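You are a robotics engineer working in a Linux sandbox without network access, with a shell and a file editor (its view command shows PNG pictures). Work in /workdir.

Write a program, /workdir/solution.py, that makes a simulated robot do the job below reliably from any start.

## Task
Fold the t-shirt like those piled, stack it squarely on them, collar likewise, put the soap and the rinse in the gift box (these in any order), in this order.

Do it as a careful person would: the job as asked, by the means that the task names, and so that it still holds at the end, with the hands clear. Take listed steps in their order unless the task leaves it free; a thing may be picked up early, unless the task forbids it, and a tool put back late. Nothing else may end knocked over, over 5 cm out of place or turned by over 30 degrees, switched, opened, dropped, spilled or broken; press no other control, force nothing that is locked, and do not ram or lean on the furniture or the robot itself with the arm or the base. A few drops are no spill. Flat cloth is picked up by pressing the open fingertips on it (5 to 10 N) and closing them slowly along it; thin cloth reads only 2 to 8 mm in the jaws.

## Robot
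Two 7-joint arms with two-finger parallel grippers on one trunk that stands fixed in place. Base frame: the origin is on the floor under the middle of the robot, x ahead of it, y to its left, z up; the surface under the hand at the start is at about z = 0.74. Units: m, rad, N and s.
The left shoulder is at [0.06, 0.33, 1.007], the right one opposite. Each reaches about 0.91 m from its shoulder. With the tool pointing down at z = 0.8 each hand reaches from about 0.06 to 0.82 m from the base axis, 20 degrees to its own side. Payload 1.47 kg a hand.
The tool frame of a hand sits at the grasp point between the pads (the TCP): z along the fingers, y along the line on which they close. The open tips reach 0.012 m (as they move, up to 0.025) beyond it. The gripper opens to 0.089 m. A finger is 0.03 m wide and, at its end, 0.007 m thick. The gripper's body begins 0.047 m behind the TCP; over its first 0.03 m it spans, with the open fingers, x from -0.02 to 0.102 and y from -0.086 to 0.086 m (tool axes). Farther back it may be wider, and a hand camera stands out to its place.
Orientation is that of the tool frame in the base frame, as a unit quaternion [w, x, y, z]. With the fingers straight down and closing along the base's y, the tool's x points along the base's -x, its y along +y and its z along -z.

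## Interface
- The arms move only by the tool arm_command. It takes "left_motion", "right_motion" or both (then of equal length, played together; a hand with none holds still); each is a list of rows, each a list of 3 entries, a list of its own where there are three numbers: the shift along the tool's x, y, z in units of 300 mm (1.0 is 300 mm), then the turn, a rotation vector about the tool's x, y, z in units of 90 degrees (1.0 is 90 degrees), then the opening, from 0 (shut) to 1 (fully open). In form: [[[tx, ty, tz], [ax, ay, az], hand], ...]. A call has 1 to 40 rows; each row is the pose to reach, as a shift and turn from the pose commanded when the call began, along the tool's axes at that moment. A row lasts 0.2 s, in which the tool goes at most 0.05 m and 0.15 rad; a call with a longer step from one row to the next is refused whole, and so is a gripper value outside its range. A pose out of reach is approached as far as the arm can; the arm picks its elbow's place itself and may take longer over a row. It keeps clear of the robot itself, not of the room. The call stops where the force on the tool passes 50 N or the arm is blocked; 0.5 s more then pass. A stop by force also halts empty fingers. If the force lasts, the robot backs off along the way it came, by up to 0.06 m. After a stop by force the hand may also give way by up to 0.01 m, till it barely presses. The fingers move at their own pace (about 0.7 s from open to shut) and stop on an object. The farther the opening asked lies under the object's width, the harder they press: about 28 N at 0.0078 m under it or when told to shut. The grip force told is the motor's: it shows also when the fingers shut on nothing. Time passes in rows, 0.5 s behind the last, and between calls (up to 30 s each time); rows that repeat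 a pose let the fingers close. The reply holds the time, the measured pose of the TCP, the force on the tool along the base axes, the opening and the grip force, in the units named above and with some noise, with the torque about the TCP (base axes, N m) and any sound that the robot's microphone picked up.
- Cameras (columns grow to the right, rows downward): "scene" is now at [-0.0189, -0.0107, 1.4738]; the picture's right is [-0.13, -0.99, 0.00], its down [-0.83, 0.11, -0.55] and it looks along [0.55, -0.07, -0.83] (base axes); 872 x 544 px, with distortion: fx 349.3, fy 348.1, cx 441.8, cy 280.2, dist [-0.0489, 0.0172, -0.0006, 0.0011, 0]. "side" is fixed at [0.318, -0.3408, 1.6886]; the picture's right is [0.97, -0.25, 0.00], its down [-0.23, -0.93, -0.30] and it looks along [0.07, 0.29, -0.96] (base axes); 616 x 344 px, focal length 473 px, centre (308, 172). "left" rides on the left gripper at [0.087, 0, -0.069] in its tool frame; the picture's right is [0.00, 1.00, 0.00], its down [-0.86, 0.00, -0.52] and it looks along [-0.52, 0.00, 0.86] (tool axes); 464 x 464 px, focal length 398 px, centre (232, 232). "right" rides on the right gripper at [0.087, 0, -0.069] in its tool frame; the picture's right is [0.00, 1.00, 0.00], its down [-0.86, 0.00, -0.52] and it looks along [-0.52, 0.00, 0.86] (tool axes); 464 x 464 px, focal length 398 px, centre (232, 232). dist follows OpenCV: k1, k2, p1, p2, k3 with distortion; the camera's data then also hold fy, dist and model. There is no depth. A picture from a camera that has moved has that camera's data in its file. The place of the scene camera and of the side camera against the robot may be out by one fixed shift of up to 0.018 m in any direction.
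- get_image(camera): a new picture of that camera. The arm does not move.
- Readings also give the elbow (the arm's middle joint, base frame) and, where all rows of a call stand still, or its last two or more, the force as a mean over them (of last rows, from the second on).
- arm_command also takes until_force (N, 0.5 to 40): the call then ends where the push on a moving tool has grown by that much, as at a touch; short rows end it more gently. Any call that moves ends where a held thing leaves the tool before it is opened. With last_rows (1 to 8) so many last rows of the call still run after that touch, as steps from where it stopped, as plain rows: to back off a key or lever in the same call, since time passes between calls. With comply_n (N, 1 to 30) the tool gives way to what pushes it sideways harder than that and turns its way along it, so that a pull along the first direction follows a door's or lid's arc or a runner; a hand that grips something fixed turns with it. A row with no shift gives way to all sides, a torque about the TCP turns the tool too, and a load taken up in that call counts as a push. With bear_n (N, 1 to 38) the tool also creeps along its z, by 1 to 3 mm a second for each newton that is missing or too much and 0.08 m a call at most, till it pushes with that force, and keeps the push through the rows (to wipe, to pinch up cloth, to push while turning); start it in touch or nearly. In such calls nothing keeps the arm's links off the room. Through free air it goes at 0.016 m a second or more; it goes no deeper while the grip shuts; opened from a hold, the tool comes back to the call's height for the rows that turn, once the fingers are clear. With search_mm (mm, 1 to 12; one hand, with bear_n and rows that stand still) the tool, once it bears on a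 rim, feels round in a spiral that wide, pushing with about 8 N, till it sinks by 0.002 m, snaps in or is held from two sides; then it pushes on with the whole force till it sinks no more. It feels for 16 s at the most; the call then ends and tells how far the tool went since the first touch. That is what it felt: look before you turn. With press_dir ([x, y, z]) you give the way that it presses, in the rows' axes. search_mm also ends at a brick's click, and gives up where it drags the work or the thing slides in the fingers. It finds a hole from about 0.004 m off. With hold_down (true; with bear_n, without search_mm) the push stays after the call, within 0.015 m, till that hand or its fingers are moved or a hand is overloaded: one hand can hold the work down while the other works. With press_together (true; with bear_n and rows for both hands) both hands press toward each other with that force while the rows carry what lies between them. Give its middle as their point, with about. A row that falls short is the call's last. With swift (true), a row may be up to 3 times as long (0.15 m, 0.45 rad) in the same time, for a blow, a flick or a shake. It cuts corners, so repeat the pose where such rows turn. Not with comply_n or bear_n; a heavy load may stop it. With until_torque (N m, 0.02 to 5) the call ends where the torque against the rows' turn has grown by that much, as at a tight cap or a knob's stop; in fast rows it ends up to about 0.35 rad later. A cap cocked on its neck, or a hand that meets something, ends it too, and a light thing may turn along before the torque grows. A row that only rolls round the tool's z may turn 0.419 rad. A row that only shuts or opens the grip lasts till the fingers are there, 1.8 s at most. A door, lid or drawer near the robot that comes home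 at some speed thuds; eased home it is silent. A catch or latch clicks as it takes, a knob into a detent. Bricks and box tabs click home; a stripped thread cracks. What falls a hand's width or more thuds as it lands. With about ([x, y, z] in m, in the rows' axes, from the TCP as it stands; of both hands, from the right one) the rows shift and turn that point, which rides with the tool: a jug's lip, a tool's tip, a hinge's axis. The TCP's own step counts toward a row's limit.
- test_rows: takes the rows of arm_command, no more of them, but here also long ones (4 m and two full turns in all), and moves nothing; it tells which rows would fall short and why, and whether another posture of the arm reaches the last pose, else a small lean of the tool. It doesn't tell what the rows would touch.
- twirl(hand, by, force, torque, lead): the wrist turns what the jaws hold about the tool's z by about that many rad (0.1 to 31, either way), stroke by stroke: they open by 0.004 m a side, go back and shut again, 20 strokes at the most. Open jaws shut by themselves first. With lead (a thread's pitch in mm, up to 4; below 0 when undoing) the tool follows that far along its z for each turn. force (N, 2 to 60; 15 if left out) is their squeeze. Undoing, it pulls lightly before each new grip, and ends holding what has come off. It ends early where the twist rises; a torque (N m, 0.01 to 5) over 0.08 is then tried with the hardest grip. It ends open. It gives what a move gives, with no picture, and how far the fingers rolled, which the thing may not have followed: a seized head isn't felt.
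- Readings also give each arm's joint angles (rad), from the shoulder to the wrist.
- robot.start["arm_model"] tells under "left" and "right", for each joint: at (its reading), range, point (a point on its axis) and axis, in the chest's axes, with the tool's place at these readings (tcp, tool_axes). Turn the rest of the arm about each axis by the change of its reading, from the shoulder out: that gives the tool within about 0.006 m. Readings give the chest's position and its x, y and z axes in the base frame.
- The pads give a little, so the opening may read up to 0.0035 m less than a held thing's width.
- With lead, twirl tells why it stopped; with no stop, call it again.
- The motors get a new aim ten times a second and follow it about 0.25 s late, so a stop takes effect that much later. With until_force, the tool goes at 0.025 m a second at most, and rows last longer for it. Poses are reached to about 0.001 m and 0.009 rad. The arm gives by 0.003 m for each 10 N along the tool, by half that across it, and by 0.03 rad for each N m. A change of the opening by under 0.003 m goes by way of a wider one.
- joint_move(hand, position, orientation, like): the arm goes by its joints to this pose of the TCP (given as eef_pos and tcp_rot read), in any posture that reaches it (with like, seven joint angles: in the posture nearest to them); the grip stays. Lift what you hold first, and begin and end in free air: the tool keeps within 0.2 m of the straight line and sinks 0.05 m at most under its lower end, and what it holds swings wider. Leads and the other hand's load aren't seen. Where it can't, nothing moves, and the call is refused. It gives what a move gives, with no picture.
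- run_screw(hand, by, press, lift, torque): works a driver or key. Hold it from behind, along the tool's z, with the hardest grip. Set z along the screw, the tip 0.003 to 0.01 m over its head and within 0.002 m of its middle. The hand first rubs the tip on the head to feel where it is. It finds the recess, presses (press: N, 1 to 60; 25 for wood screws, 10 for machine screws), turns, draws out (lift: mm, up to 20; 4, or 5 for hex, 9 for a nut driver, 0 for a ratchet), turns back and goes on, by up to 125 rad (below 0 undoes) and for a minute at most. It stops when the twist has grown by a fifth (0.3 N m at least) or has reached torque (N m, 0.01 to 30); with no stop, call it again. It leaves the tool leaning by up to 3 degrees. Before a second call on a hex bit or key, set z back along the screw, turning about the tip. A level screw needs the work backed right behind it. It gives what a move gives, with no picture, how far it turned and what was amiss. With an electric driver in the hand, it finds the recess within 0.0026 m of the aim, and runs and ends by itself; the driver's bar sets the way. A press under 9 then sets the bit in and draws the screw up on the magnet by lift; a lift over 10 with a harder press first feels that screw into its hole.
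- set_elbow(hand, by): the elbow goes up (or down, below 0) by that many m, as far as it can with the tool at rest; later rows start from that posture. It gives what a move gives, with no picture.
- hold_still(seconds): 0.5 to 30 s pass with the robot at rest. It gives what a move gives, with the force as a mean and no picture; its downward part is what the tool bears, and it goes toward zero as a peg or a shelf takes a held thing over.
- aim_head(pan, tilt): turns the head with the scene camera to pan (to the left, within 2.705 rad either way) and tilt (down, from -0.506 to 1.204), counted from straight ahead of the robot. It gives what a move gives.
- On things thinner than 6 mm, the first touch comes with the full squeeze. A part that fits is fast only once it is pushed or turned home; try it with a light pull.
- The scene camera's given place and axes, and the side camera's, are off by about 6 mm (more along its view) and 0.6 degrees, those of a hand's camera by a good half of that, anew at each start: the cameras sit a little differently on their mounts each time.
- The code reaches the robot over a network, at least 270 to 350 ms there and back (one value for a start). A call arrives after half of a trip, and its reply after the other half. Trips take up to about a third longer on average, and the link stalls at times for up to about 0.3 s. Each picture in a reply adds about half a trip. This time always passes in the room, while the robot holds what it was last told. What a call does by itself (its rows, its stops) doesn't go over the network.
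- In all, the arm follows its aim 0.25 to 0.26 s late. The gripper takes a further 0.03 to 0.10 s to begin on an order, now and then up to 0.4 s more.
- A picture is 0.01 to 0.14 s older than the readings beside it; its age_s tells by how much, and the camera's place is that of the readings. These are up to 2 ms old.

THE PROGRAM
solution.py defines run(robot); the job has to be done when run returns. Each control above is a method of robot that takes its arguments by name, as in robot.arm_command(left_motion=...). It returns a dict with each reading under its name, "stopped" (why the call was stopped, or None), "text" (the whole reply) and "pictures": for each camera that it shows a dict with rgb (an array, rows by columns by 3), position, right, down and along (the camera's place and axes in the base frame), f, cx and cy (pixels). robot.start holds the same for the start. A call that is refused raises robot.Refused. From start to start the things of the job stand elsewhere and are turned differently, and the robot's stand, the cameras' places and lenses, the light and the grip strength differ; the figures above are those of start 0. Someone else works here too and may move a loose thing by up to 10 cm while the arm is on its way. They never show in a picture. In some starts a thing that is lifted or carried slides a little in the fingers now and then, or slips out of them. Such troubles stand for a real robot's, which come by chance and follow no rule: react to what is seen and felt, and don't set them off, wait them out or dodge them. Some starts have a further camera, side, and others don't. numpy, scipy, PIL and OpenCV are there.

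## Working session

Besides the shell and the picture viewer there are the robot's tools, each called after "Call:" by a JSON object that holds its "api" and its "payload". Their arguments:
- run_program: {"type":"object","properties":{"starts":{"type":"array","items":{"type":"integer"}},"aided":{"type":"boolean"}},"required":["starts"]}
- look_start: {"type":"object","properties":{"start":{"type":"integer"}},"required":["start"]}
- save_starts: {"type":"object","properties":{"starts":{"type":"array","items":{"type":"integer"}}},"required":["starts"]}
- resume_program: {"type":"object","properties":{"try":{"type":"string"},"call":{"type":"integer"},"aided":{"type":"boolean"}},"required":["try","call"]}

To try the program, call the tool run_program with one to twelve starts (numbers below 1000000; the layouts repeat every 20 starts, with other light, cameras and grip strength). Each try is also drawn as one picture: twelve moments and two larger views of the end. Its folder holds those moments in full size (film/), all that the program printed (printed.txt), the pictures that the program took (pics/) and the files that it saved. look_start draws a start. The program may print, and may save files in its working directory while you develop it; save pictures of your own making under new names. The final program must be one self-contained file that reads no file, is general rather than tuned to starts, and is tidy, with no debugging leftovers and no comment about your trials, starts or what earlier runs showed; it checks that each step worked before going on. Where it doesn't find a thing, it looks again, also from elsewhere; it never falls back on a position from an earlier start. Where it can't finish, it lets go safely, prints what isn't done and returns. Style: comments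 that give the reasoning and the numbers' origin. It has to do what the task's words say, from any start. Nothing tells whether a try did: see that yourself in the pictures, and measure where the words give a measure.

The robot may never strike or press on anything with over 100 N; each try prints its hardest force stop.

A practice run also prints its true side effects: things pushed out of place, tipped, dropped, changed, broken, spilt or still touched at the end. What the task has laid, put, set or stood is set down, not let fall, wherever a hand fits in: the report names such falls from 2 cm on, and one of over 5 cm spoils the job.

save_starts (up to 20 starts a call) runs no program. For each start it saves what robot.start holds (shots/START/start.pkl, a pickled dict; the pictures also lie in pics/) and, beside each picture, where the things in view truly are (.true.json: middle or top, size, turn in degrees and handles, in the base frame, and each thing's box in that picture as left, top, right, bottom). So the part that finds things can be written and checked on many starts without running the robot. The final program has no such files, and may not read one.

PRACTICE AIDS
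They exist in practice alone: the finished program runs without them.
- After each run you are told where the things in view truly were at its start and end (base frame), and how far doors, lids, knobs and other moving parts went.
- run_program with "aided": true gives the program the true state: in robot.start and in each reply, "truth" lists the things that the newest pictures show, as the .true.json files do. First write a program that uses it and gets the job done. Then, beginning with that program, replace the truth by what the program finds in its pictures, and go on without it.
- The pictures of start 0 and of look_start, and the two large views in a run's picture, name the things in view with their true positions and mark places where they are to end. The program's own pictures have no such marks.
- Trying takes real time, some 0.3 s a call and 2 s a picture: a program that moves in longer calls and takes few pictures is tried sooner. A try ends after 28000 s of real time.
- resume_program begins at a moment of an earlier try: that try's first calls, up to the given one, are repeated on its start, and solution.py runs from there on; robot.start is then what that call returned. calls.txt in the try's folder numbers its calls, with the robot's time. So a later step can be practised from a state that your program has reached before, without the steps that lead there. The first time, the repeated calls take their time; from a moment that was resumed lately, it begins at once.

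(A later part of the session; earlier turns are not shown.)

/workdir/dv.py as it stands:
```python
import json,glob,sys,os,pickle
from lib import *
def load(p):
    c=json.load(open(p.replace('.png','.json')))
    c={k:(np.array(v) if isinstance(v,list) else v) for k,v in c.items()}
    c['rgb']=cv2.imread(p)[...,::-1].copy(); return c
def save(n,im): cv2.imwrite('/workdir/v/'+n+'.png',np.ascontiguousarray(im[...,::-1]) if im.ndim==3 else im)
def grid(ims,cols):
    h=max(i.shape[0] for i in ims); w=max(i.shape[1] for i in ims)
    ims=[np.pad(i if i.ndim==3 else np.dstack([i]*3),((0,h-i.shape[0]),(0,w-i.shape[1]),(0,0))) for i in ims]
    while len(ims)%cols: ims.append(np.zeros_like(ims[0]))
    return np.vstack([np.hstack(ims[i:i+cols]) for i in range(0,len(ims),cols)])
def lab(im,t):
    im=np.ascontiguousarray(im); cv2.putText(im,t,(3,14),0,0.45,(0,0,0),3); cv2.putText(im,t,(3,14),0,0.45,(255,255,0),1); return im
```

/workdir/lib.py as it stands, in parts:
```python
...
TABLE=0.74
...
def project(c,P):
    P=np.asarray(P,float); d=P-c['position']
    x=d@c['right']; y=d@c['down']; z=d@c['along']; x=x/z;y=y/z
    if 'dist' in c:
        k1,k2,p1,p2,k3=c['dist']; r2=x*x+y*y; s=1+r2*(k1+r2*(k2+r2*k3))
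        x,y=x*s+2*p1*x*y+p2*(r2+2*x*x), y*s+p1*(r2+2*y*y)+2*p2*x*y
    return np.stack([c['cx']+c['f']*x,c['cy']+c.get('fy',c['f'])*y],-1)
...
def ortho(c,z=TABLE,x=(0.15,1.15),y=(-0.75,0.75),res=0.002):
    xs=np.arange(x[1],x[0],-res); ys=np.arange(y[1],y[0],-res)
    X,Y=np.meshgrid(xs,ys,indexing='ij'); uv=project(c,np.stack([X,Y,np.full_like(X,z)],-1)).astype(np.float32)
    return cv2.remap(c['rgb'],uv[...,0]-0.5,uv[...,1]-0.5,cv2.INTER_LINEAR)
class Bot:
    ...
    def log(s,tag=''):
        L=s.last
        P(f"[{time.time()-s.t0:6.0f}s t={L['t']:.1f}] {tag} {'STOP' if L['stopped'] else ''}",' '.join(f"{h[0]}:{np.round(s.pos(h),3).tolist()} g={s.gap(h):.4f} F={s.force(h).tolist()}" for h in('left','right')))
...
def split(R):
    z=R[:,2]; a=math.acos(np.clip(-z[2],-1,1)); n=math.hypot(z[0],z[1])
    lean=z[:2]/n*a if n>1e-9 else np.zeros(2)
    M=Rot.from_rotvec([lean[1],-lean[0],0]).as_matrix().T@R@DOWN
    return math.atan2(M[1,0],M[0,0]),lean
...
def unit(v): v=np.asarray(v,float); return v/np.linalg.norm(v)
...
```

View /workdir/v/b.png

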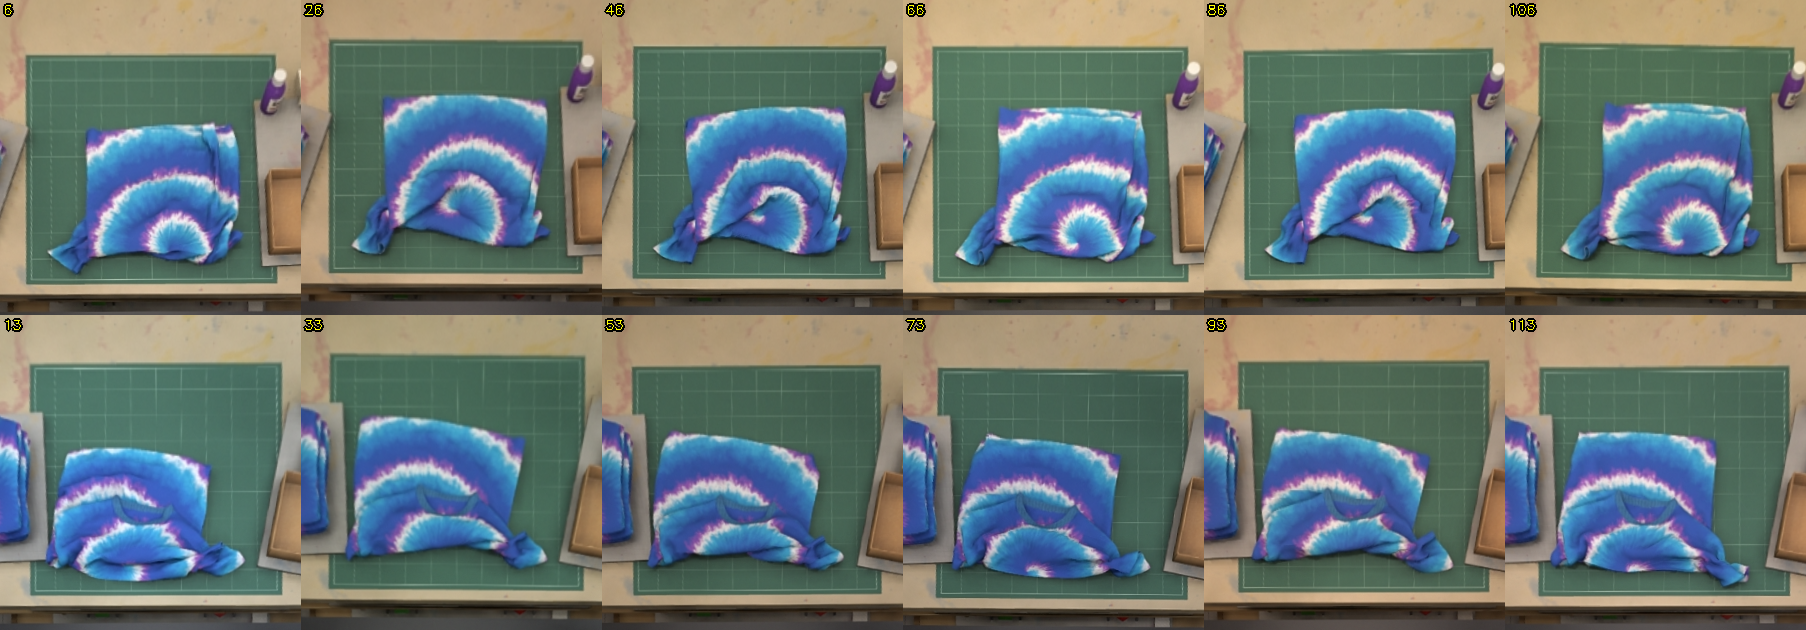

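View /workdir/v/a.png

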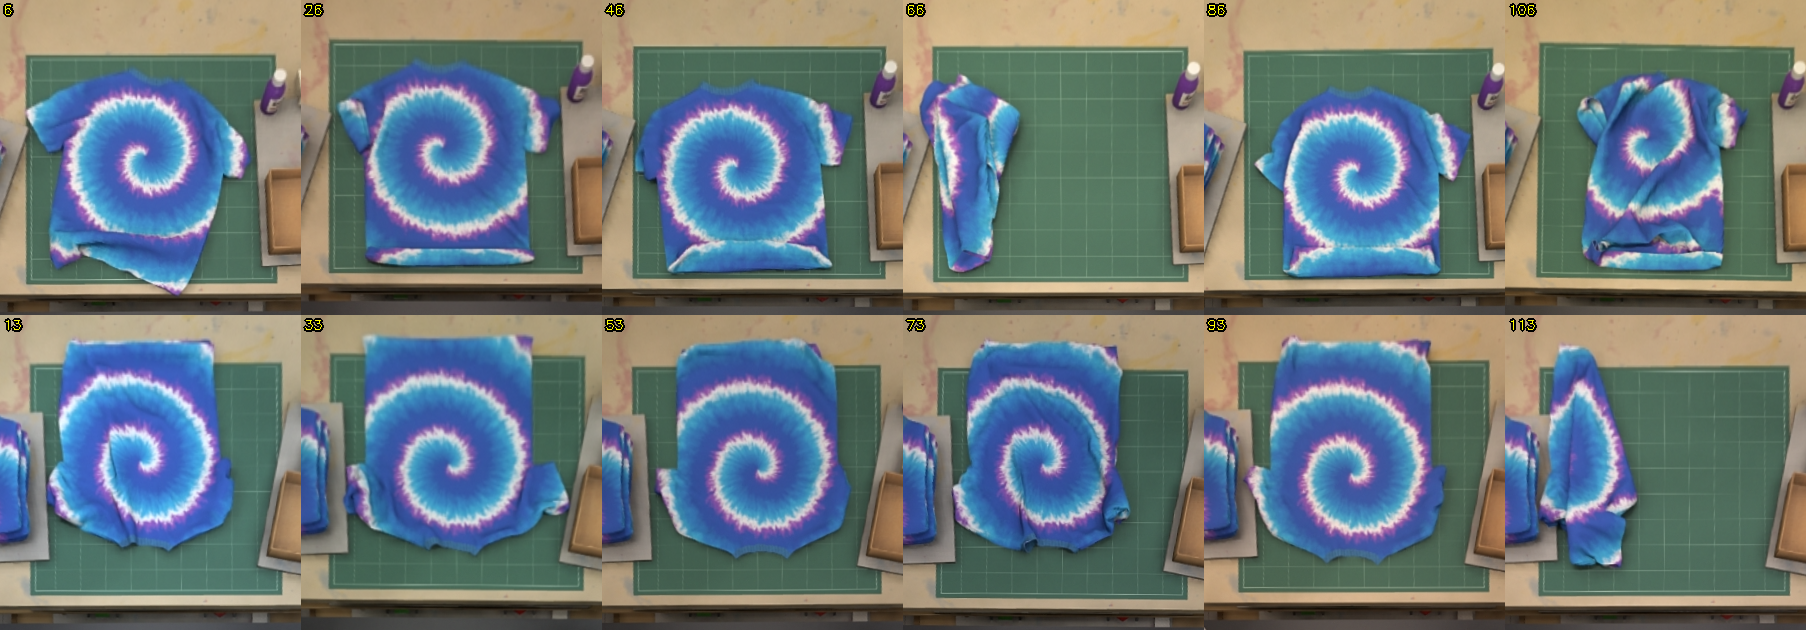

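```bash
cd /workdir; for s in 6 66 113 106; do echo $s; grep -h -E "down|close|openloop|bear|lift|stretch |release| lay|fling" runs/005_start$s/log.txt | grep -v '>' | cut -c1-170; done; python3 -c "
from dv import *
ims=[]
for s in [6,26,33,13,93,53]:
    f=sorted(glob.glob(f'runs/005_start{s}/pics/*left.png'))
    o=ortho(load(f[1]),z=0.746,x=(0.17,0.77),y=(-0.25,0.30),res=0.001)
    T=eval([l for l in open(f'runs/005_start{s}/log.txt') if 'shirt' in l][-1].split('shirt')[1])
    for p in T['own_corners']+[T['neck']]: cv2.circle(o,(int((0.30-p[1])*1000),int((0.77-p[0])*1000)),3,(255,0,0),-1)
    ims.append(lab(o,str(s)))
save('a',grid(ims,3))
"
```

```text
6
[    22s t=7.9] down  l:[0.413, 0.1, 0.773] g=0.0395 F=[0.3, -0.5, 1.3] r:[0.502, -0.048, 0.776] g=0.0402 F=[-0.1, 0.5, 0.6]
[   114s t=11.3] bearclose  l:[0.413, 0.099, 0.768] g=0.0050 F=[-0.7, -0.6, 5.8] r:[0.502, -0.048, 0.771] g=0.0054 F=[0.1, -1.2, 5.5]
[   186s t=14.1] lift  l:[0.451, 0.186, 1.078] g=0.0049 F=[0.4, 0.0, 0.9] r:[0.452, -0.125, 1.077] g=0.0052 F=[0.2, -0.1, -0.2]
[   348s t=21.1] lay  l:[0.278, 0.184, 0.775] g=0.0049 F=[1.2, -0.3, -0.6] r:[0.277, -0.126, 0.777] g=0.0056 F=[0.7, 0.2, 5.0]
[   497s t=29.9] release  l:[0.28, 0.185, 0.87] g=0.0440 F=[-0.3, 0.1, -0.8] r:[0.281, -0.124, 0.869] g=0.0448 F=[0.3, -0.4, -0.6]
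[   513s t=37.7] down  l:[0.502, 0.12, 0.77] g=0.0396 F=[0.2, 0.0, 0.6] r:[0.502, -0.111, 0.771] g=0.0402 F=[0.3, -0.2, 0.4]
[   558s t=40.9] bearclose  l:[0.503, 0.119, 0.767] g=0.0032 F=[-0.9, -0.4, 5.2] r:[0.504, -0.11, 0.768] g=0.0044 F=[-1.2, 0.3, 5.3]
[   606s t=44.1] lift  l:[0.447, 0.15, 1.179] g=0.0032 F=[-0.1, 0.3, -0.6] r:[0.45, -0.09, 1.177] g=0.0044 F=[0.1, 0.3, 0.3]
[   623s t=45.8] stretch STOP l:[0.448, 0.159, 1.179] g=0.0032 F=[0.2, -1.9, 0.2] r:[0.45, -0.099, 1.177] g=0.0044 F=[0.4, 2.7, -0.8]
[   718s t=53.1] lay  l:[0.252, 0.156, 0.773] g=0.0032 F=[1.2, -0.7, 2.0] r:[0.25, -0.096, 0.776] g=0.0039 F=[-0.5, 0.0, 1.0]
[   745s t=56.6] release  l:[0.251, 0.158, 0.867] g=0.0442 F=[0.5, 0.1, -0.2] r:[0.249, -0.098, 0.87] g=0.0439 F=[-0.3, -0.4, 0.8]
66
[    20s t=8.0] down  l:[0.412, 0.1, 0.774] g=0.0405 F=[-0.4, 0.1, -0.7] r:[0.501, -0.049, 0.775] g=0.0401 F=[0.0, -0.7, 0.7]
[    96s t=11.0] bearclose  l:[0.412, 0.099, 0.768] g=0.0053 F=[-0.9, -0.7, 6.3] r:[0.502, -0.048, 0.771] g=0.0061 F=[-0.3, -0.8, 7.2]
[   186s t=14.4] lift  l:[0.451, 0.185, 1.079] g=0.0053 F=[-0.2, -0.4, -1.1] r:[0.45, -0.125, 1.077] g=0.0056 F=[0.0, -0.1, -0.9]
[   317s t=20.0] fling  l:[0.281, 0.188, 0.773] g=0.0053 F=[0.3, -0.1, 0.3] r:[0.281, -0.124, 0.776] g=0.0056 F=[1.8, -0.3, 7.0]
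[   386s t=23.6] release  l:[0.28, 0.187, 0.868] g=0.0445 F=[0.6, 0.1, 0.6] r:[0.277, -0.125, 0.868] g=0.0445 F=[-0.2, 0.7, 0.3]
[   409s t=30.1] down  l:[0.525, 0.103, 0.769] g=0.0397 F=[-0.6, 0.6, -0.2] r:[0.512, -0.091, 0.769] g=0.0403 F=[0.2, 0.0, 2.0]
[   501s t=36.7] bearclose  l:[0.527, 0.101, 0.767] g=0.0040 F=[0.2, -1.4, 5.7] r:[0.513, -0.091, 0.769] g=0.0044 F=[1.3, 0.3, 4.8]
[   537s t=39.6] lift STOP l:[0.468, 0.141, 1.101] g=0.0037 F=[-1.6, 1.4, 0.7] r:[0.467, -0.094, 1.099] g=0.0001 F=[0.3, -2.3, 2.6]
[   558s t=42.2] stretch  l:[0.467, 0.18, 1.1] g=0.0037 F=[0.4, -0.4, 0.4] r:[0.466, -0.131, 1.097] g=0.0001 F=[1.1, 0.2, 0.1]
[   626s t=47.6] fling  l:[0.249, 0.185, 0.773] g=0.0037 F=[0.3, 0.0, 0.2] r:[0.249, -0.121, 0.774] g=0.0001 F=[-0.8, -0.2, -0.6]
[   657s t=50.2] release  l:[0.249, 0.182, 0.868] g=0.0448 F=[0.6, -0.5, 1.3] r:[0.249, -0.122, 0.868] g=0.0447 F=[-0.2, -0.4, -0.5]
113
[    23s t=8.2] down  l:[0.416, 0.098, 0.774] g=0.0401 F=[-0.3, 0.1, 1.7] r:[0.504, -0.052, 0.777] g=0.0399 F=[0.2, 0.8, 0.7]
[   439s t=26.5] openloop  l:[0.417, 0.097, 0.772] g=0.0071 F=[0.2, 0.1, 4.7] r:[0.502, -0.05, 0.77] g=0.0070 F=[-0.2, 0.2, -0.4]
[   498s t=29.8] lift  l:[0.451, 0.185, 1.078] g=0.0063 F=[-0.8, -0.3, 0.2] r:[0.45, -0.128, 1.079] g=0.0070 F=[0.7, 0.1, -0.1]
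[   587s t=34.6] fling  l:[0.281, 0.185, 0.775] g=0.0068 F=[0.9, -0.9, 6.3] r:[0.28, -0.122, 0.776] g=0.0070 F=[-0.1, 0.4, 0.9]
[   653s t=38.5] release  l:[0.281, 0.185, 0.869] g=0.0443 F=[-0.7, 0.0, 0.8] r:[0.279, -0.126, 0.871] g=0.0445 F=[0.9, -0.1, -0.5]
[   679s t=44.6] down  l:[0.506, 0.136, 0.774] g=0.0399 F=[-0.2, -0.2, 0.3] r:[0.502, -0.057, 0.775] g=0.0399 F=[-0.7, -0.3, -0.2]
[   776s t=53.6] openloop  l:[0.504, 0.135, 0.77] g=0.0032 F=[0.5, -1.9, 1.4] r:[0.502, -0.055, 0.769] g=0.0065 F=[-0.5, 1.3, 0.8]
[   802s t=57.1] lift STOP l:[0.451, 0.151, 1.18] g=0.0032 F=[-0.4, 0.0, -1.3] r:[0.451, -0.091, 1.18] g=0.0002 F=[0.0, -0.1, -0.3]
[   820s t=59.5] stretch  l:[0.449, 0.191, 1.178] g=0.0032 F=[-0.1, 0.2, -0.8] r:[0.45, -0.132, 1.181] g=0.0002 F=[0.1, 0.1, -0.1]
[   864s t=65.1] fling  l:[0.679, 0.186, 0.774] g=0.0032 F=[-0.5, 0.1, -0.5] r:[0.68, -0.131, 0.774] g=0.0002 F=[-0.3, -1.2, 0.4]
[   880s t=68.5] release  l:[0.681, 0.187, 0.87] g=0.0441 F=[-1.0, 0.2, 0.0] r:[0.679, -0.128, 0.87] g=0.0441 F=[0.2, 0.3, 0.0]
106
[    24s t=7.5] down  l:[0.412, 0.101, 0.774] g=0.0407 F=[-0.2, -0.4, 0.5] r:[0.5, -0.049, 0.774] g=0.0403 F=[-0.3, 0.7, 0.6]
[   276s t=16.6] openloop  l:[0.413, 0.1, 0.769] g=0.0065 F=[-0.1, -0.4, 0.7] r:[0.502, -0.049, 0.771] g=0.0070 F=[-0.1, 1.3, 4.4]
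[   347s t=19.4] lift  l:[0.45, 0.185, 1.08] g=0.0065 F=[-0.8, -0.3, -0.7] r:[0.45, -0.125, 1.081] g=0.0065 F=[-0.4, 0.1, -0.3]
[   437s t=24.8] fling  l:[0.28, 0.185, 0.775] g=0.0065 F=[0.5, -0.1, 0.1] r:[0.282, -0.127, 0.777] g=0.0070 F=[1.3, -0.6, 4.9]
[   487s t=28.2] release  l:[0.281, 0.185, 0.87] g=0.0445 F=[-0.1, 0.8, 0.7] r:[0.28, -0.125, 0.87] g=0.0443 F=[0.1, -0.3, 0.1]
[   504s t=34.2] down  l:[0.528, 0.101, 0.773] g=0.0403 F=[0.0, 0.0, -0.2] r:[0.518, -0.088, 0.773] g=0.0395 F=[0.5, -0.3, 0.8]
[   643s t=43.5] openloop  l:[0.528, 0.1, 0.77] g=0.0042 F=[-0.8, -1.7, 0.0] r:[0.52, -0.088, 0.77] g=0.0047 F=[0.9, 0.8, 2.7]
[   690s t=46.5] lift  l:[0.448, 0.143, 1.179] g=0.0061 F=[-0.1, -12.9, -0.8] r:[0.448, -0.084, 1.179] g=0.0031 F=[0.9, 11.9, 0.0]
[   706s t=47.8] stretch STOP l:[0.448, 0.142, 1.181] g=0.0036 F=[-0.5, -8.8, -0.4] r:[0.444, -0.083, 1.181] g=0.0028 F=[0.4, 10.7, -0.8]
[   750s t=52.7] fling  l:[0.255, 0.144, 0.777] g=0.0036 F=[-0.2, -9.6, 0.2] r:[0.256, -0.082, 0.777] g=0.0028 F=[0.4, 9.7, 0.4]
[   767s t=56.0] release  l:[0.252, 0.147, 0.869] g=0.0445 F=[0.9, 0.3, 0.3] r:[0.252, -0.085, 0.867] g=0.0448 F=[0.8, 0.8, 0.6]
```

View /workdir/v/a.png

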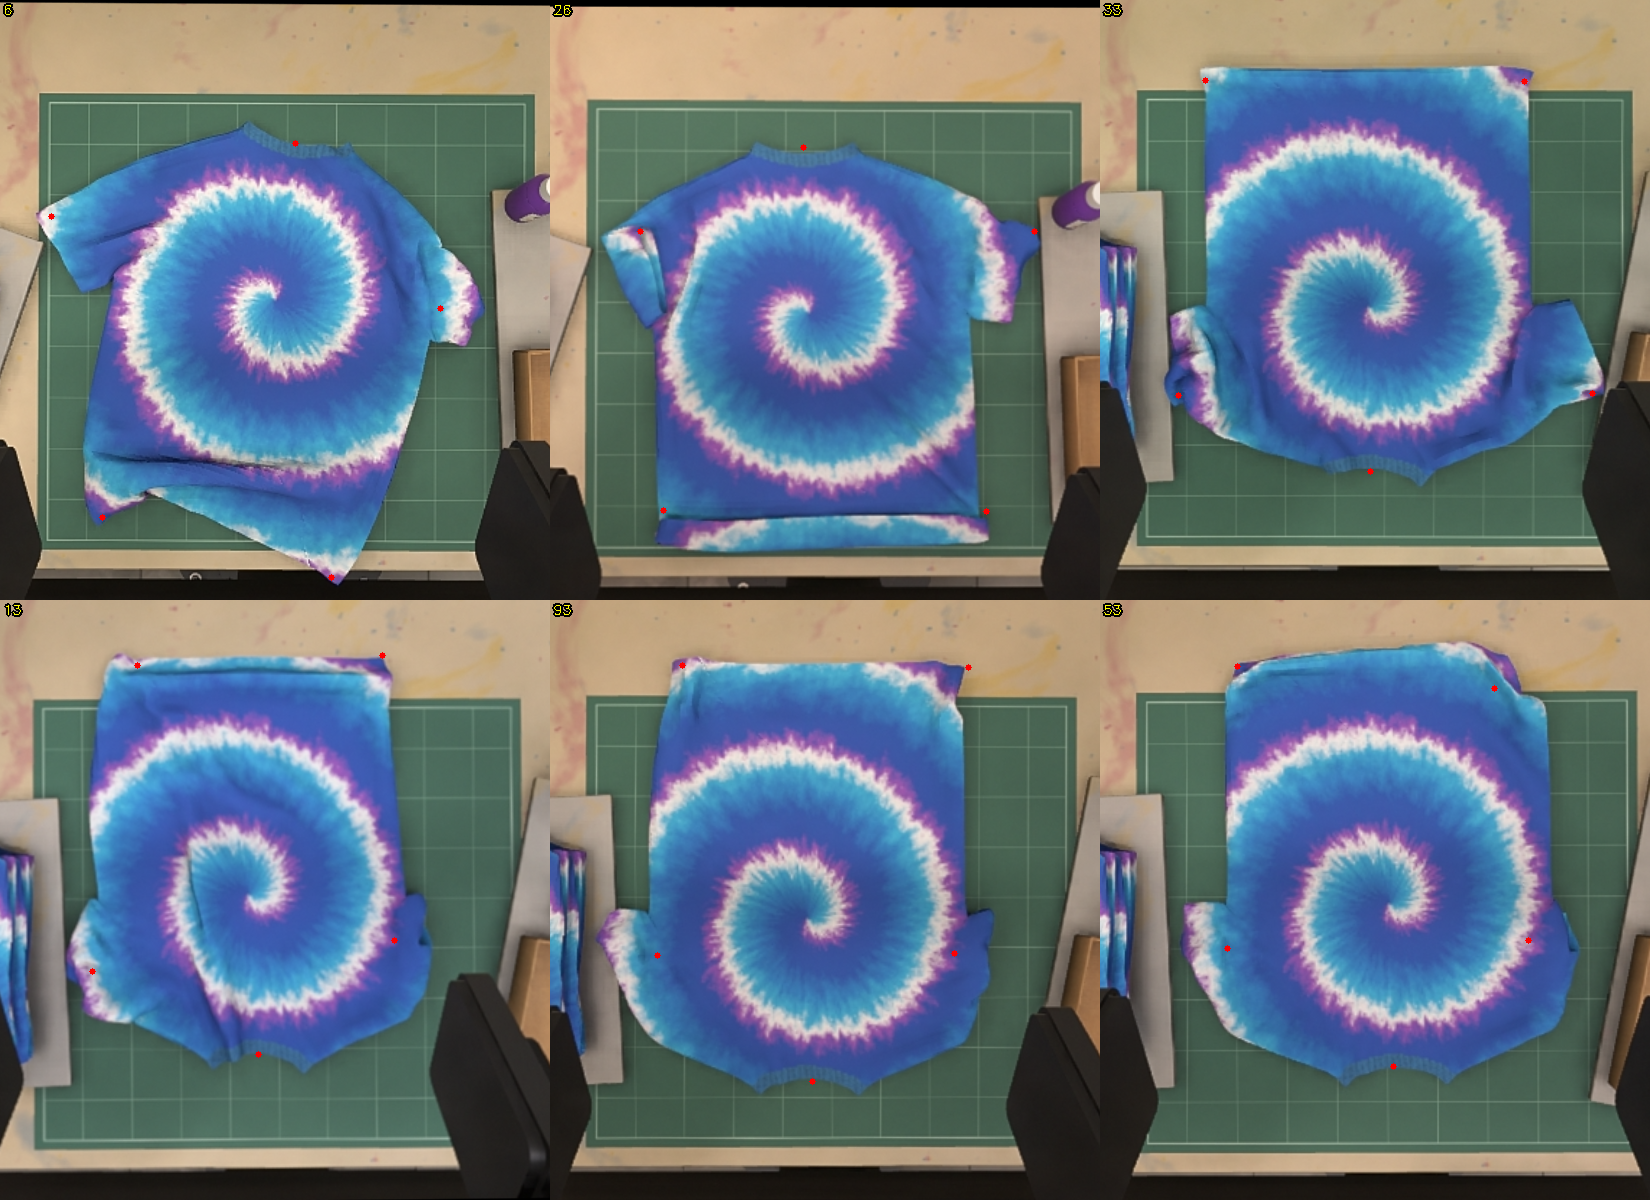

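```bash
cd /workdir; cat > t1.py <<'EOF'
from dv import *
from scipy.optimize import least_squares, minimize
# rough alignment of flat shirts, back view, in material coords (u right, v up)
S={26:((808-550,308),(803-550,147)),33:((1372-1100,305),(1370-1100,471)),93:((812-550,318),(812-550,481)),53:((1392-1100,305),(1393-1100,466)),6:((277,297),(295,143))}
out=[]
for s,(c,n) in S.items():
    f=sorted(glob.glob(f'runs/005_start{s}/pics/*left.png')); cam=load(f[1])
    c=np.array([0.77-c[1]/1000,0.30-c[0]/1000]); n=np.array([0.77-n[1]/1000,0.30-n[0]/1000])
    ev=unit(n-c); eu=np.array([ev[1],-ev[0]])
    U,V=np.meshgrid(np.arange(-0.28,0.28,0.001),np.arange(0.2,-0.32,-0.001))
    Pw=c+U[...,None]*eu+V[...,None]*ev
    uv=project(cam,np.dstack([Pw,np.full_like(U,0.744)])).astype(np.float32)
    im=cv2.remap(cam['rgb'],uv[...,0]-.5,uv[...,1]-.5,cv2.INTER_CUBIC); out.append(im)
np.save('flat.npy',np.array(out))
pol=[]
for im in out[:3]:
    R,T=np.meshgrid(np.arange(0,0.32,0.001),np.radians(np.arange(0,360,0.75)))
    pol.append(cv2.remap(im,(280+R*1000*np.cos(T)).astype(np.float32),(200-R*1000*np.sin(T)).astype(np.float32),cv2.INTER_LINEAR))
g=[]
for im in out:
    im=im.copy()
    for k in range(-5,6): 
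        cv2.line(im,(280+k*50,0),(280+k*50,8),(255,0,0)); cv2.line(im,(0,200+k*50),(8,200+k*50),(255,0,0))
    g.append(im)
save('a',grid(g+[np.hstack(pol)[:,:640][:, :560]],3))
EOF
python3 t1.py
```

```text
(no output)
```

View /workdir/v/a.png

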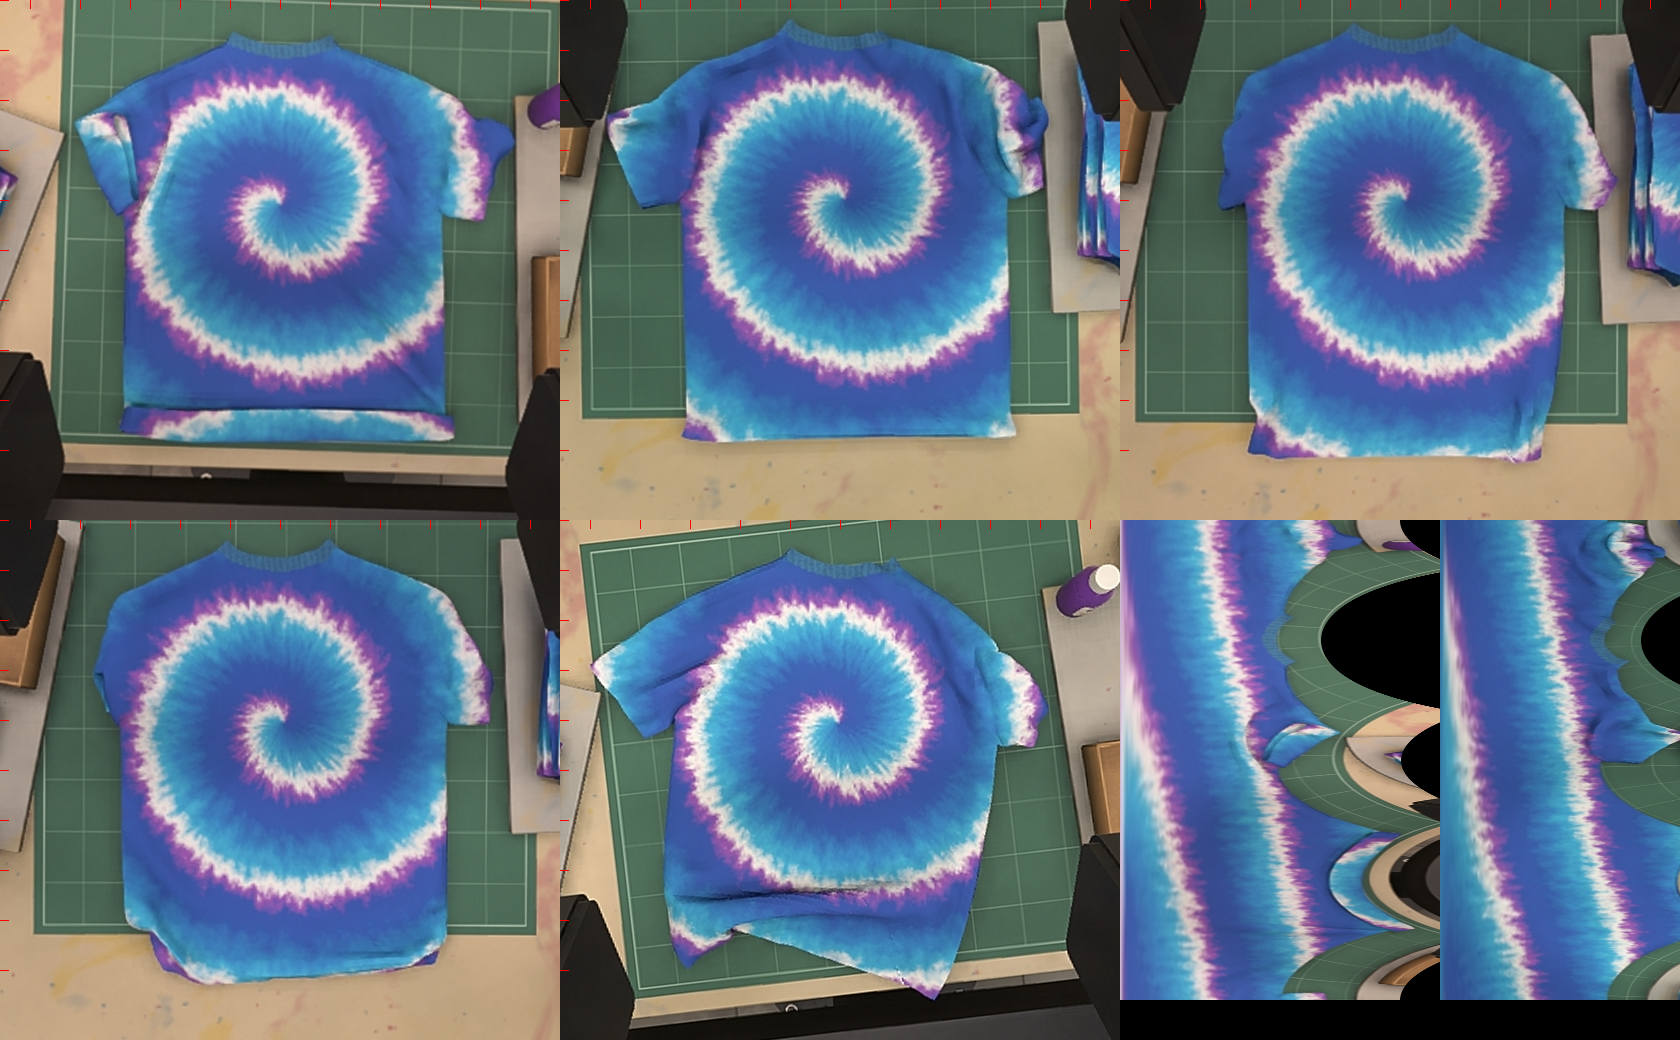

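```bash
cd /workdir; cat > t2.py <<'EOF'
from dv import *
from scipy.optimize import least_squares
F=np.load('flat.npy').astype(np.float32)
U,V=np.meshgrid(np.arange(-0.28,0.28,0.001),np.arange(0.2,-0.32,-0.001))
def feat(im):
    hsv=cv2.cvtColor(im.astype(np.uint8),cv2.COLOR_RGB2HSV)
    mat=(hsv[...,0]>50)&(hsv[...,0]<85)&(hsv[...,1]>50)
    m=np.median(im[mat],0); print('mat',m)
    im=cv2.GaussianBlur(im*(np.array([72,110,90])/m).astype(np.float32),(0,0),2.5)
    return im
G=[feat(i) for i in F]
sel=(np.abs(U)<0.145)&(V>-0.205)&(V<0.125)
sel[1::2]=False; sel[:,1::2]=False
K=16
def phase(u,v,p):
    r=np.hypot(u,v); t=np.arctan2(v,u)
    return r/p[0]-t/(2*np.pi)+p[1]*r*r+p[2]*np.sin(t)*r+p[3]*np.cos(t)*r
def design(ph):
    x=(ph%1)*K; i=np.floor(x).astype(int)%K; f=x-np.floor(x); A=np.zeros((len(ph),K)); A[np.arange(len(ph)),i]=1-f; A[np.arange(len(ph)),(i+1)%K]+=f; return A
Y=np.vstack([g[sel][:,:2]/g[sel][:,2:] for g in G[:4]])
def res(x,full=False,free=True):
    phs=[]
    for k in range(4):
        du,dv=x[4+3*k:6+3*k]; a=x[6+3*k] if k else 0
        u,v=U[sel]-du,V[sel]-dv; u,v=u*np.cos(a)+v*np.sin(a),-u*np.sin(a)+v*np.cos(a)
        phs.append(phase(u,v,x[:4]*(1 if free else np.array([1,0,0,0]))))
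    A=design(np.concatenate(phs)); c=np.linalg.solve(A.T@A,A.T@Y)
    return c if full else (A@c-Y).ravel()
for free in(True,False):
    x=np.r_[0.1,0,0,0,np.zeros(12)]
    r=least_squares(lambda x:res(x,free=free),x,x_scale=np.r_[0.01,1,.1,.1,[0.01,0.01,0.1]*4],max_nfev=20); print(np.round(r.x,4),np.sqrt(np.mean(r.fun**2)))
c=res(r.x,True,False); print(np.round(c,2).tolist())
x=r.x; ims=[]
for k in range(5):
    du,dv=x[4+3*k:6+3*k] if k<4 else (0,0)
    ph=phase(U-du,V-dv,x[:4]*[1,0,0,0]); m=(design(ph.ravel())@c).reshape(*U.shape,2)
    e=np.abs(m-G[k][...,:2]/G[k][...,2:]).sum(2)
    ims.append(np.dstack([np.clip(e*400,0,255)]*3).astype(np.uint8))
ims.append(np.clip(np.dstack([m,np.ones_like(U)])*190,0,255).astype(np.uint8))
save('a',cv2.resize(grid(ims,3),None,fx=0.6,fy=0.6))
# stock shirt and front views
cam=load('shots/8/pics/000_scene.png')
a=ortho(cam,z=0.811,x=(0.25,0.6),y=(0.15,0.5),res=0.001)
b=[ortho(load(sorted(glob.glob(f'runs/005_start{s}/pics/*scene.png'))[2]),z=0.744,x=(0.22,0.62),y=(-0.2,0.28),res=0.001) for s in(26,93)]
save('b',grid([a]+b,3))
EOF
python3 t2.py
```

```text
mat [ 80. 106.  87.]
mat [70. 99. 81.]
mat [69. 93. 77.]
mat [70. 96. 80.]
mat [ 77. 107.  87.]
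[ 1.0560000e-01 -1.7147000e+00 -1.1500000e-01 -1.6370000e-01
 -1.0000000e-03 -3.9000000e-03 -4.8615889e+05  2.6000000e-03
  2.5000000e-03 -1.7600000e-02  5.5000000e-03  3.0000000e-04
  5.3700000e-02  2.1000000e-03 -1.4000000e-03 -6.5000000e-02] 0.044713016306780894
[ 1.09100000e-01 -1.72703181e+05 -3.66417320e+03  6.32061800e+02
  9.00000000e-04 -3.10000000e-03 -1.29574060e+03  4.50000000e-03
  3.20000000e-03 -1.65000000e-02  7.30000000e-03  1.10000000e-03
  5.86000000e-02  4.10000000e-03 -8.00000000e-04 -6.39000000e-02] 0.04604344858210398
[[0.39, 0.53], [0.34, 0.53], [0.33, 0.54], [0.32, 0.55], [0.31, 0.58], [0.31, 0.63], [0.3, 0.67], [0.3, 0.7], [0.31, 0.75], [0.32, 0.8], [0.41, 0.86], [0.69, 0.95], [0.91, 1.01], [0.94, 0.89], [0.81, 0.63], [0.58, 0.53]]
```

View /workdir/v/a.png

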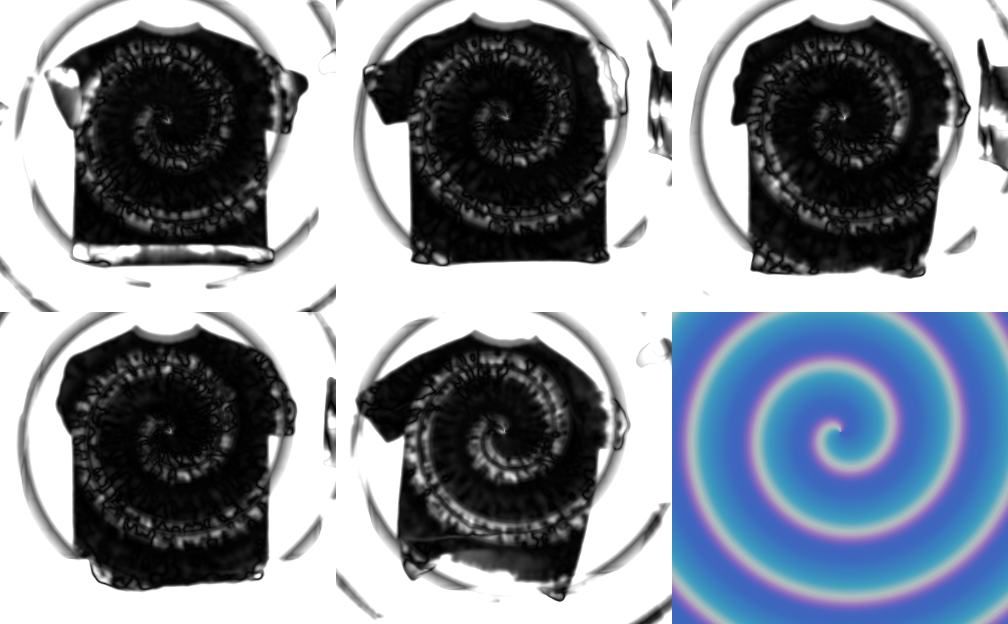

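View /workdir/v/b.png

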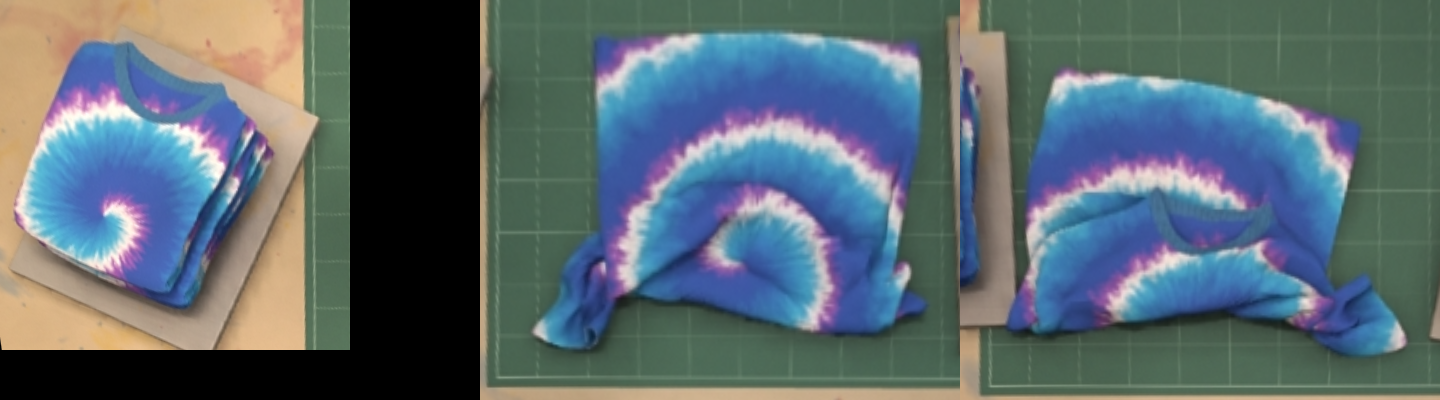

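```bash
cd /workdir; cat > vis.py <<'EOF'
import math
import numpy as np, cv2
from scipy.optimize import minimize
from lib import project, rays, onplane, unit, TABLE

MAT_RGB = np.array([72., 110., 90.])
PITCH = 0.109
DYE = np.array([[.39,.53],[.34,.53],[.33,.54],[.32,.55],[.31,.58],[.31,.63],[.30,.67],[.30,.70],
                [.31,.75],[.32,.80],[.41,.86],[.69,.95],[.91,1.01],[.94,.89],[.81,.63],[.58,.53]])
HALF_W, HEM_V, NECK_V = 0.162, -0.274, 0.160
SIDE = [(0, 0.158), (0.035, 0.160), (0.05, 0.170), (0.06, 0.160), (0.16, 0.122), (0.25, 0.068), (0.208, -0.012), (HALF_W, 0.0), (HALF_W, HEM_V)]
OUTLINE = np.array(SIDE + [(-u, v) for u, v in SIDE[::-1]])
BACK, FRONT = 1, -1

def disk(r): return cv2.getStructuringElement(cv2.MORPH_ELLIPSE, (2*int(r)+1,)*2)
def grow(m, r): return cv2.dilate(m.astype(np.uint8), disk(r)) > 0
def opened(m, r): return cv2.morphologyEx(m.astype(np.uint8), cv2.MORPH_OPEN, disk(r)) > 0
def closed(m, r): return cv2.morphologyEx(m.astype(np.uint8), cv2.MORPH_CLOSE, disk(r)) > 0
def filled(m):
    out = np.zeros(m.shape, np.uint8)
    cv2.drawContours(out, cv2.findContours(m.astype(np.uint8), cv2.RETR_EXTERNAL, cv2.CHAIN_APPROX_NONE)[0], -1, 1, -1)
    return out > 0
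def blobs(m):
    n, lab, st, _ = cv2.connectedComponentsWithStats(m.astype(np.uint8))
    return [lab == i for i in 1 + np.argsort(-st[1:, cv2.CC_STAT_AREA])[:12]]
def greenish(rgb):
    r, g, b = np.moveaxis(rgb.astype(np.float32), -1, 0)
    return (g > 1.15 * r) & (g > 1.06 * b) & (g > 30)
def white_balance(rgb):
    m = opened(greenish(rgb), 1)
    return MAT_RGB / np.median(rgb[m], axis=0) if m.sum() > 2000 else None

class Plan:
    """A picture redrawn on a plane."""
    def __init__(s, cam, gain, centre, half, z=TABLE+0.004, res=0.002, axes=None):
        s.cam, s.res, s.centre, s.z = cam, res, np.array(centre[:2], float), z
        s.n = int(round(half / res))
        k = np.arange(-s.n, s.n + 1)
        s.grid = s.centre - res * np.stack(np.meshgrid(k, k, indexing='ij'), -1)
        pts = np.dstack([s.grid, np.full(s.grid.shape[:2], z)])
        uv = project(cam, pts).astype(np.float32) - 0.5
        img = cv2.GaussianBlur(cam['rgb'], (0, 0), 0.6).astype(np.float32)
        s.rgb = cv2.remap(img, uv[..., 0], uv[..., 1], cv2.INTER_LINEAR) * gain.astype(np.float32)
        s.seen = s.rgb.max(2) > 42
        b = s.rgb[..., 2] + 1
        s.rb, s.gb = s.rgb[..., 0] / b, s.rgb[..., 1] / b
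    def px(s, xy): return (s.n + (s.centre - np.asarray(xy)[..., :2]) / s.res)[..., ::-1]
    def xy(s, px): return s.centre - (np.asarray(px)[..., ::-1] - s.n) * s.res
    def paint(s, poly):
        m = np.zeros(s.seen.shape, np.uint8)
        cv2.fillPoly(m, [np.round(s.px(poly) * 8).astype(np.int32)], 1, shift=3); return m > 0
    def dyed(s):
        dye = opened(s.seen & (s.gb < 0.95) & (s.rb < 1.15) & (s.rb + s.gb < 1.8), 1)
        white = (s.rb > 0.3) & (s.rb < 1.12) & (s.gb < 1.1) & (s.rgb[..., 2] > 150 + 35 * (s.rb > 1.0))
        return filled(closed(dye | (white & grow(dye, 0.016 / s.res)), 1))
    def embed(s, cloth, blur=0.003):
        e = features(cloth, np.clip(s.rb, 0.25, 1.0), np.clip(s.gb, 0.48, 1.02))
        return cv2.GaussianBlur(e, (0, 0), blur / s.res)

def features(cloth, rb, gb):
    c = cloth.astype(np.float32)
    return np.dstack([c, c * (rb - 0.45) * 1.3, c * (gb - 0.68) * 2.6]).astype(np.float32)
def print_colour(u, v):
    ph = (np.hypot(u, v) / PITCH - np.arctan2(v, u) / (2 * np.pi)) * len(DYE)
    return [np.interp(ph, np.arange(len(DYE)), DYE[:, k], period=len(DYE)) for k in (0, 1)]

class Pose:
    def __init__(s, origin, angle, face, misfit=0.0):
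        s.origin, s.angle, s.face, s.misfit = np.array(origin), angle, face, misfit
        s.ev = np.array([math.cos(angle), math.sin(angle)]); s.eu = face * np.array([s.ev[1], -s.ev[0]])
    def at(s, uv): uv = np.asarray(uv, float); return s.origin + uv[..., :1] * s.eu + uv[..., 1:] * s.ev
    def uv(s, xy): d = np.asarray(xy)[..., :2] - s.origin; return np.stack([d @ s.eu, d @ s.ev], -1)
    def __repr__(s): return f'Pose({np.round(s.origin,4).tolist()},{math.degrees(s.angle):.1f},{s.face},misfit {s.misfit:.3f})'

class Patch:
    """A part of the shirt as it should look, with weights."""
    RES = 0.004
    def __init__(s, anchor, reach, weight, outline=OUTLINE):
        s.anchor = np.array(anchor, float); s.n = int(reach / s.RES)
        k = np.arange(-s.n, s.n + 1) * s.RES
        u, v = np.meshgrid(s.anchor[0] + k, s.anchor[1] - k)
        m = np.zeros((u.shape[0] * 4,) * 2, np.uint8)
        cv2.fillPoly(m, [np.round(((outline - s.anchor) * [1, -1] / s.RES + s.n) * 4 + 1.5).astype(np.int32)], 255)
        inside = cv2.resize(m, u.shape, interpolation=cv2.INTER_AREA) / 255
        s.look = cv2.GaussianBlur(features(inside, *print_colour(u, v)), (0, 0), 0.7)
        w = weight(u, v) * grow(inside > 0.5, 5) * (np.hypot(u - s.anchor[0], v - s.anchor[1]) < reach)
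        s.w = (w / w.sum()).astype(np.float32); s.uv = np.dstack([u, v])
    def pose(s, anchor_xy, angle, face, misfit=0.0):
        p = Pose(anchor_xy, angle, face); return Pose(p.at(-s.anchor), angle, face, misfit)
    def misfit(s, plan, emb, pose):
        px = plan.px(pose.at(s.uv)).astype(np.float32)
        got = cv2.remap(emb, px[..., 0], px[..., 1], cv2.INTER_LINEAR)
        return float((((got - s.look) ** 2).sum(2) * s.w).sum())
    def refine(s, plan, emb, pose):
        a = pose.at(s.anchor)
        make = lambda x: s.pose(a + 0.01 * x[:2], pose.angle + 0.1 * x[2], pose.face)
        r = minimize(lambda x: s.misfit(plan, emb, make(x)), np.zeros(3), method='Nelder-Mead',
                     options=dict(initial_simplex=np.vstack([np.zeros(3), 0.5 * np.eye(3)]), xatol=0.03, fatol=1e-4))
        out = make(r.x); out.misfit = r.fun; return out
    def find(s, plan, emb, faces=(BACK, FRONT), step=10):
        k = int(round(s.RES / plan.res)); n = s.n
        small = cv2.copyMakeBorder(emb[::k, ::k], n, n, n, n, cv2.BORDER_CONSTANT)
        img = np.dstack([small, (small ** 2).sum(2)])
        tpl = np.dstack([-2 * s.look * s.w[..., None], s.w]); out = []
        for face in faces:
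            best = None
            for deg in range(0, 360, step):
                t = cv2.warpAffine(tpl[:, ::face], cv2.getRotationMatrix2D((n, n), deg, 1), tpl.shape[:2])
                lo, _, at, _ = cv2.minMaxLoc(cv2.matchTemplate(img, t, cv2.TM_CCORR))
                if best is None or lo < best[0]: best = lo, at, deg
            out.append(s.refine(plan, emb, s.pose(plan.xy(np.array(best[1]) * k), math.radians(best[2]), face)))
        return sorted(out, key=lambda p: p.misfit)

def bell(c, sigma): return lambda u, v: np.exp(-((u - c[0]) ** 2 + (v - c[1]) ** 2) / (2 * sigma ** 2))
CORNER = {k: Patch((k * HALF_W, HEM_V), 0.19, bell((k * HALF_W, HEM_V), 0.085)) for k in (-1, 1)}
CORNER_TIP = {k: Patch((k * HALF_W, HEM_V), 0.06, bell((k * HALF_W, HEM_V), 0.025)) for k in (-1, 1)}
BODY = Patch((0, -0.05), 0.30, lambda u, v: 1.0 * ((np.abs(u) < HALF_W - 0.01) | (v < -0.03)))
EOF
cat > t3.py <<'EOF'
from dv import *
from vis import *
import time
ims=[]
for s in [6, 26, 46, 66, 86, 106, 13, 33, 53, 73, 93, 113]:
  for ph in (0,1):
    cam=load(sorted(glob.glob(f'runs/005_start{s}/pics/*scene.png'))[2] if ph==0 else sorted(glob.glob(f'runs/005_start{s}/pics/*left.png'))[1])
    pl=Plan(cam,white_balance(cam['rgb']),(0.47,0.03),0.3)
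    m=pl.dyed()&(pl.grid[...,1]<0.262); m=blobs(m)[0]; e=pl.embed(m)
    im=np.clip(pl.rgb,0,255).astype(np.uint8).copy()
    cv2.drawContours(im,cv2.findContours(m.astype(np.uint8),0,1)[0],-1,(0,0,0),1)
    t=time.time(); txt=f'{s}'
    for k in(-1,1):
        ps=CORNER[k].find(pl,e); p=ps[0]; q=CORNER_TIP[k].refine(pl,e,p)
        txt+=f' {p.face}:{p.misfit:.2f}/{ps[1].misfit:.2f}/{q.misfit:.2f}'
        c=CORNER[k].anchor
        for pp,d,col in((p,0.08,(255,0,0) if k<0 else (255,255,0)),(q,0.03,(0,255,0))):
            cv2.polylines(im,[pl.px(pp.at([c+[-k*d,0],c,c+[0,d/2]])).round().astype(np.int32)],False,col,1)
    t1=time.time()-t
    ps=BODY.find(pl,e); 
    if ph: cv2.polylines(im,[pl.px(ps[0].at(OUTLINE)).round().astype(np.int32)],True,(255,128,0),1)
    cv2.putText(im,f'{ps[0].face} {ps[0].misfit:.3f} {ps[1].misfit:.3f}',(3,295),0,0.45,(255,255,0),1)
    ims.append(lab(im,txt))
print(t1,time.time()-t)
save('a',grid(ims[0::2]+ims[1::2],6))
EOF
python3 t3.py
```

```text
1.149484395980835 1.9594440460205078
```

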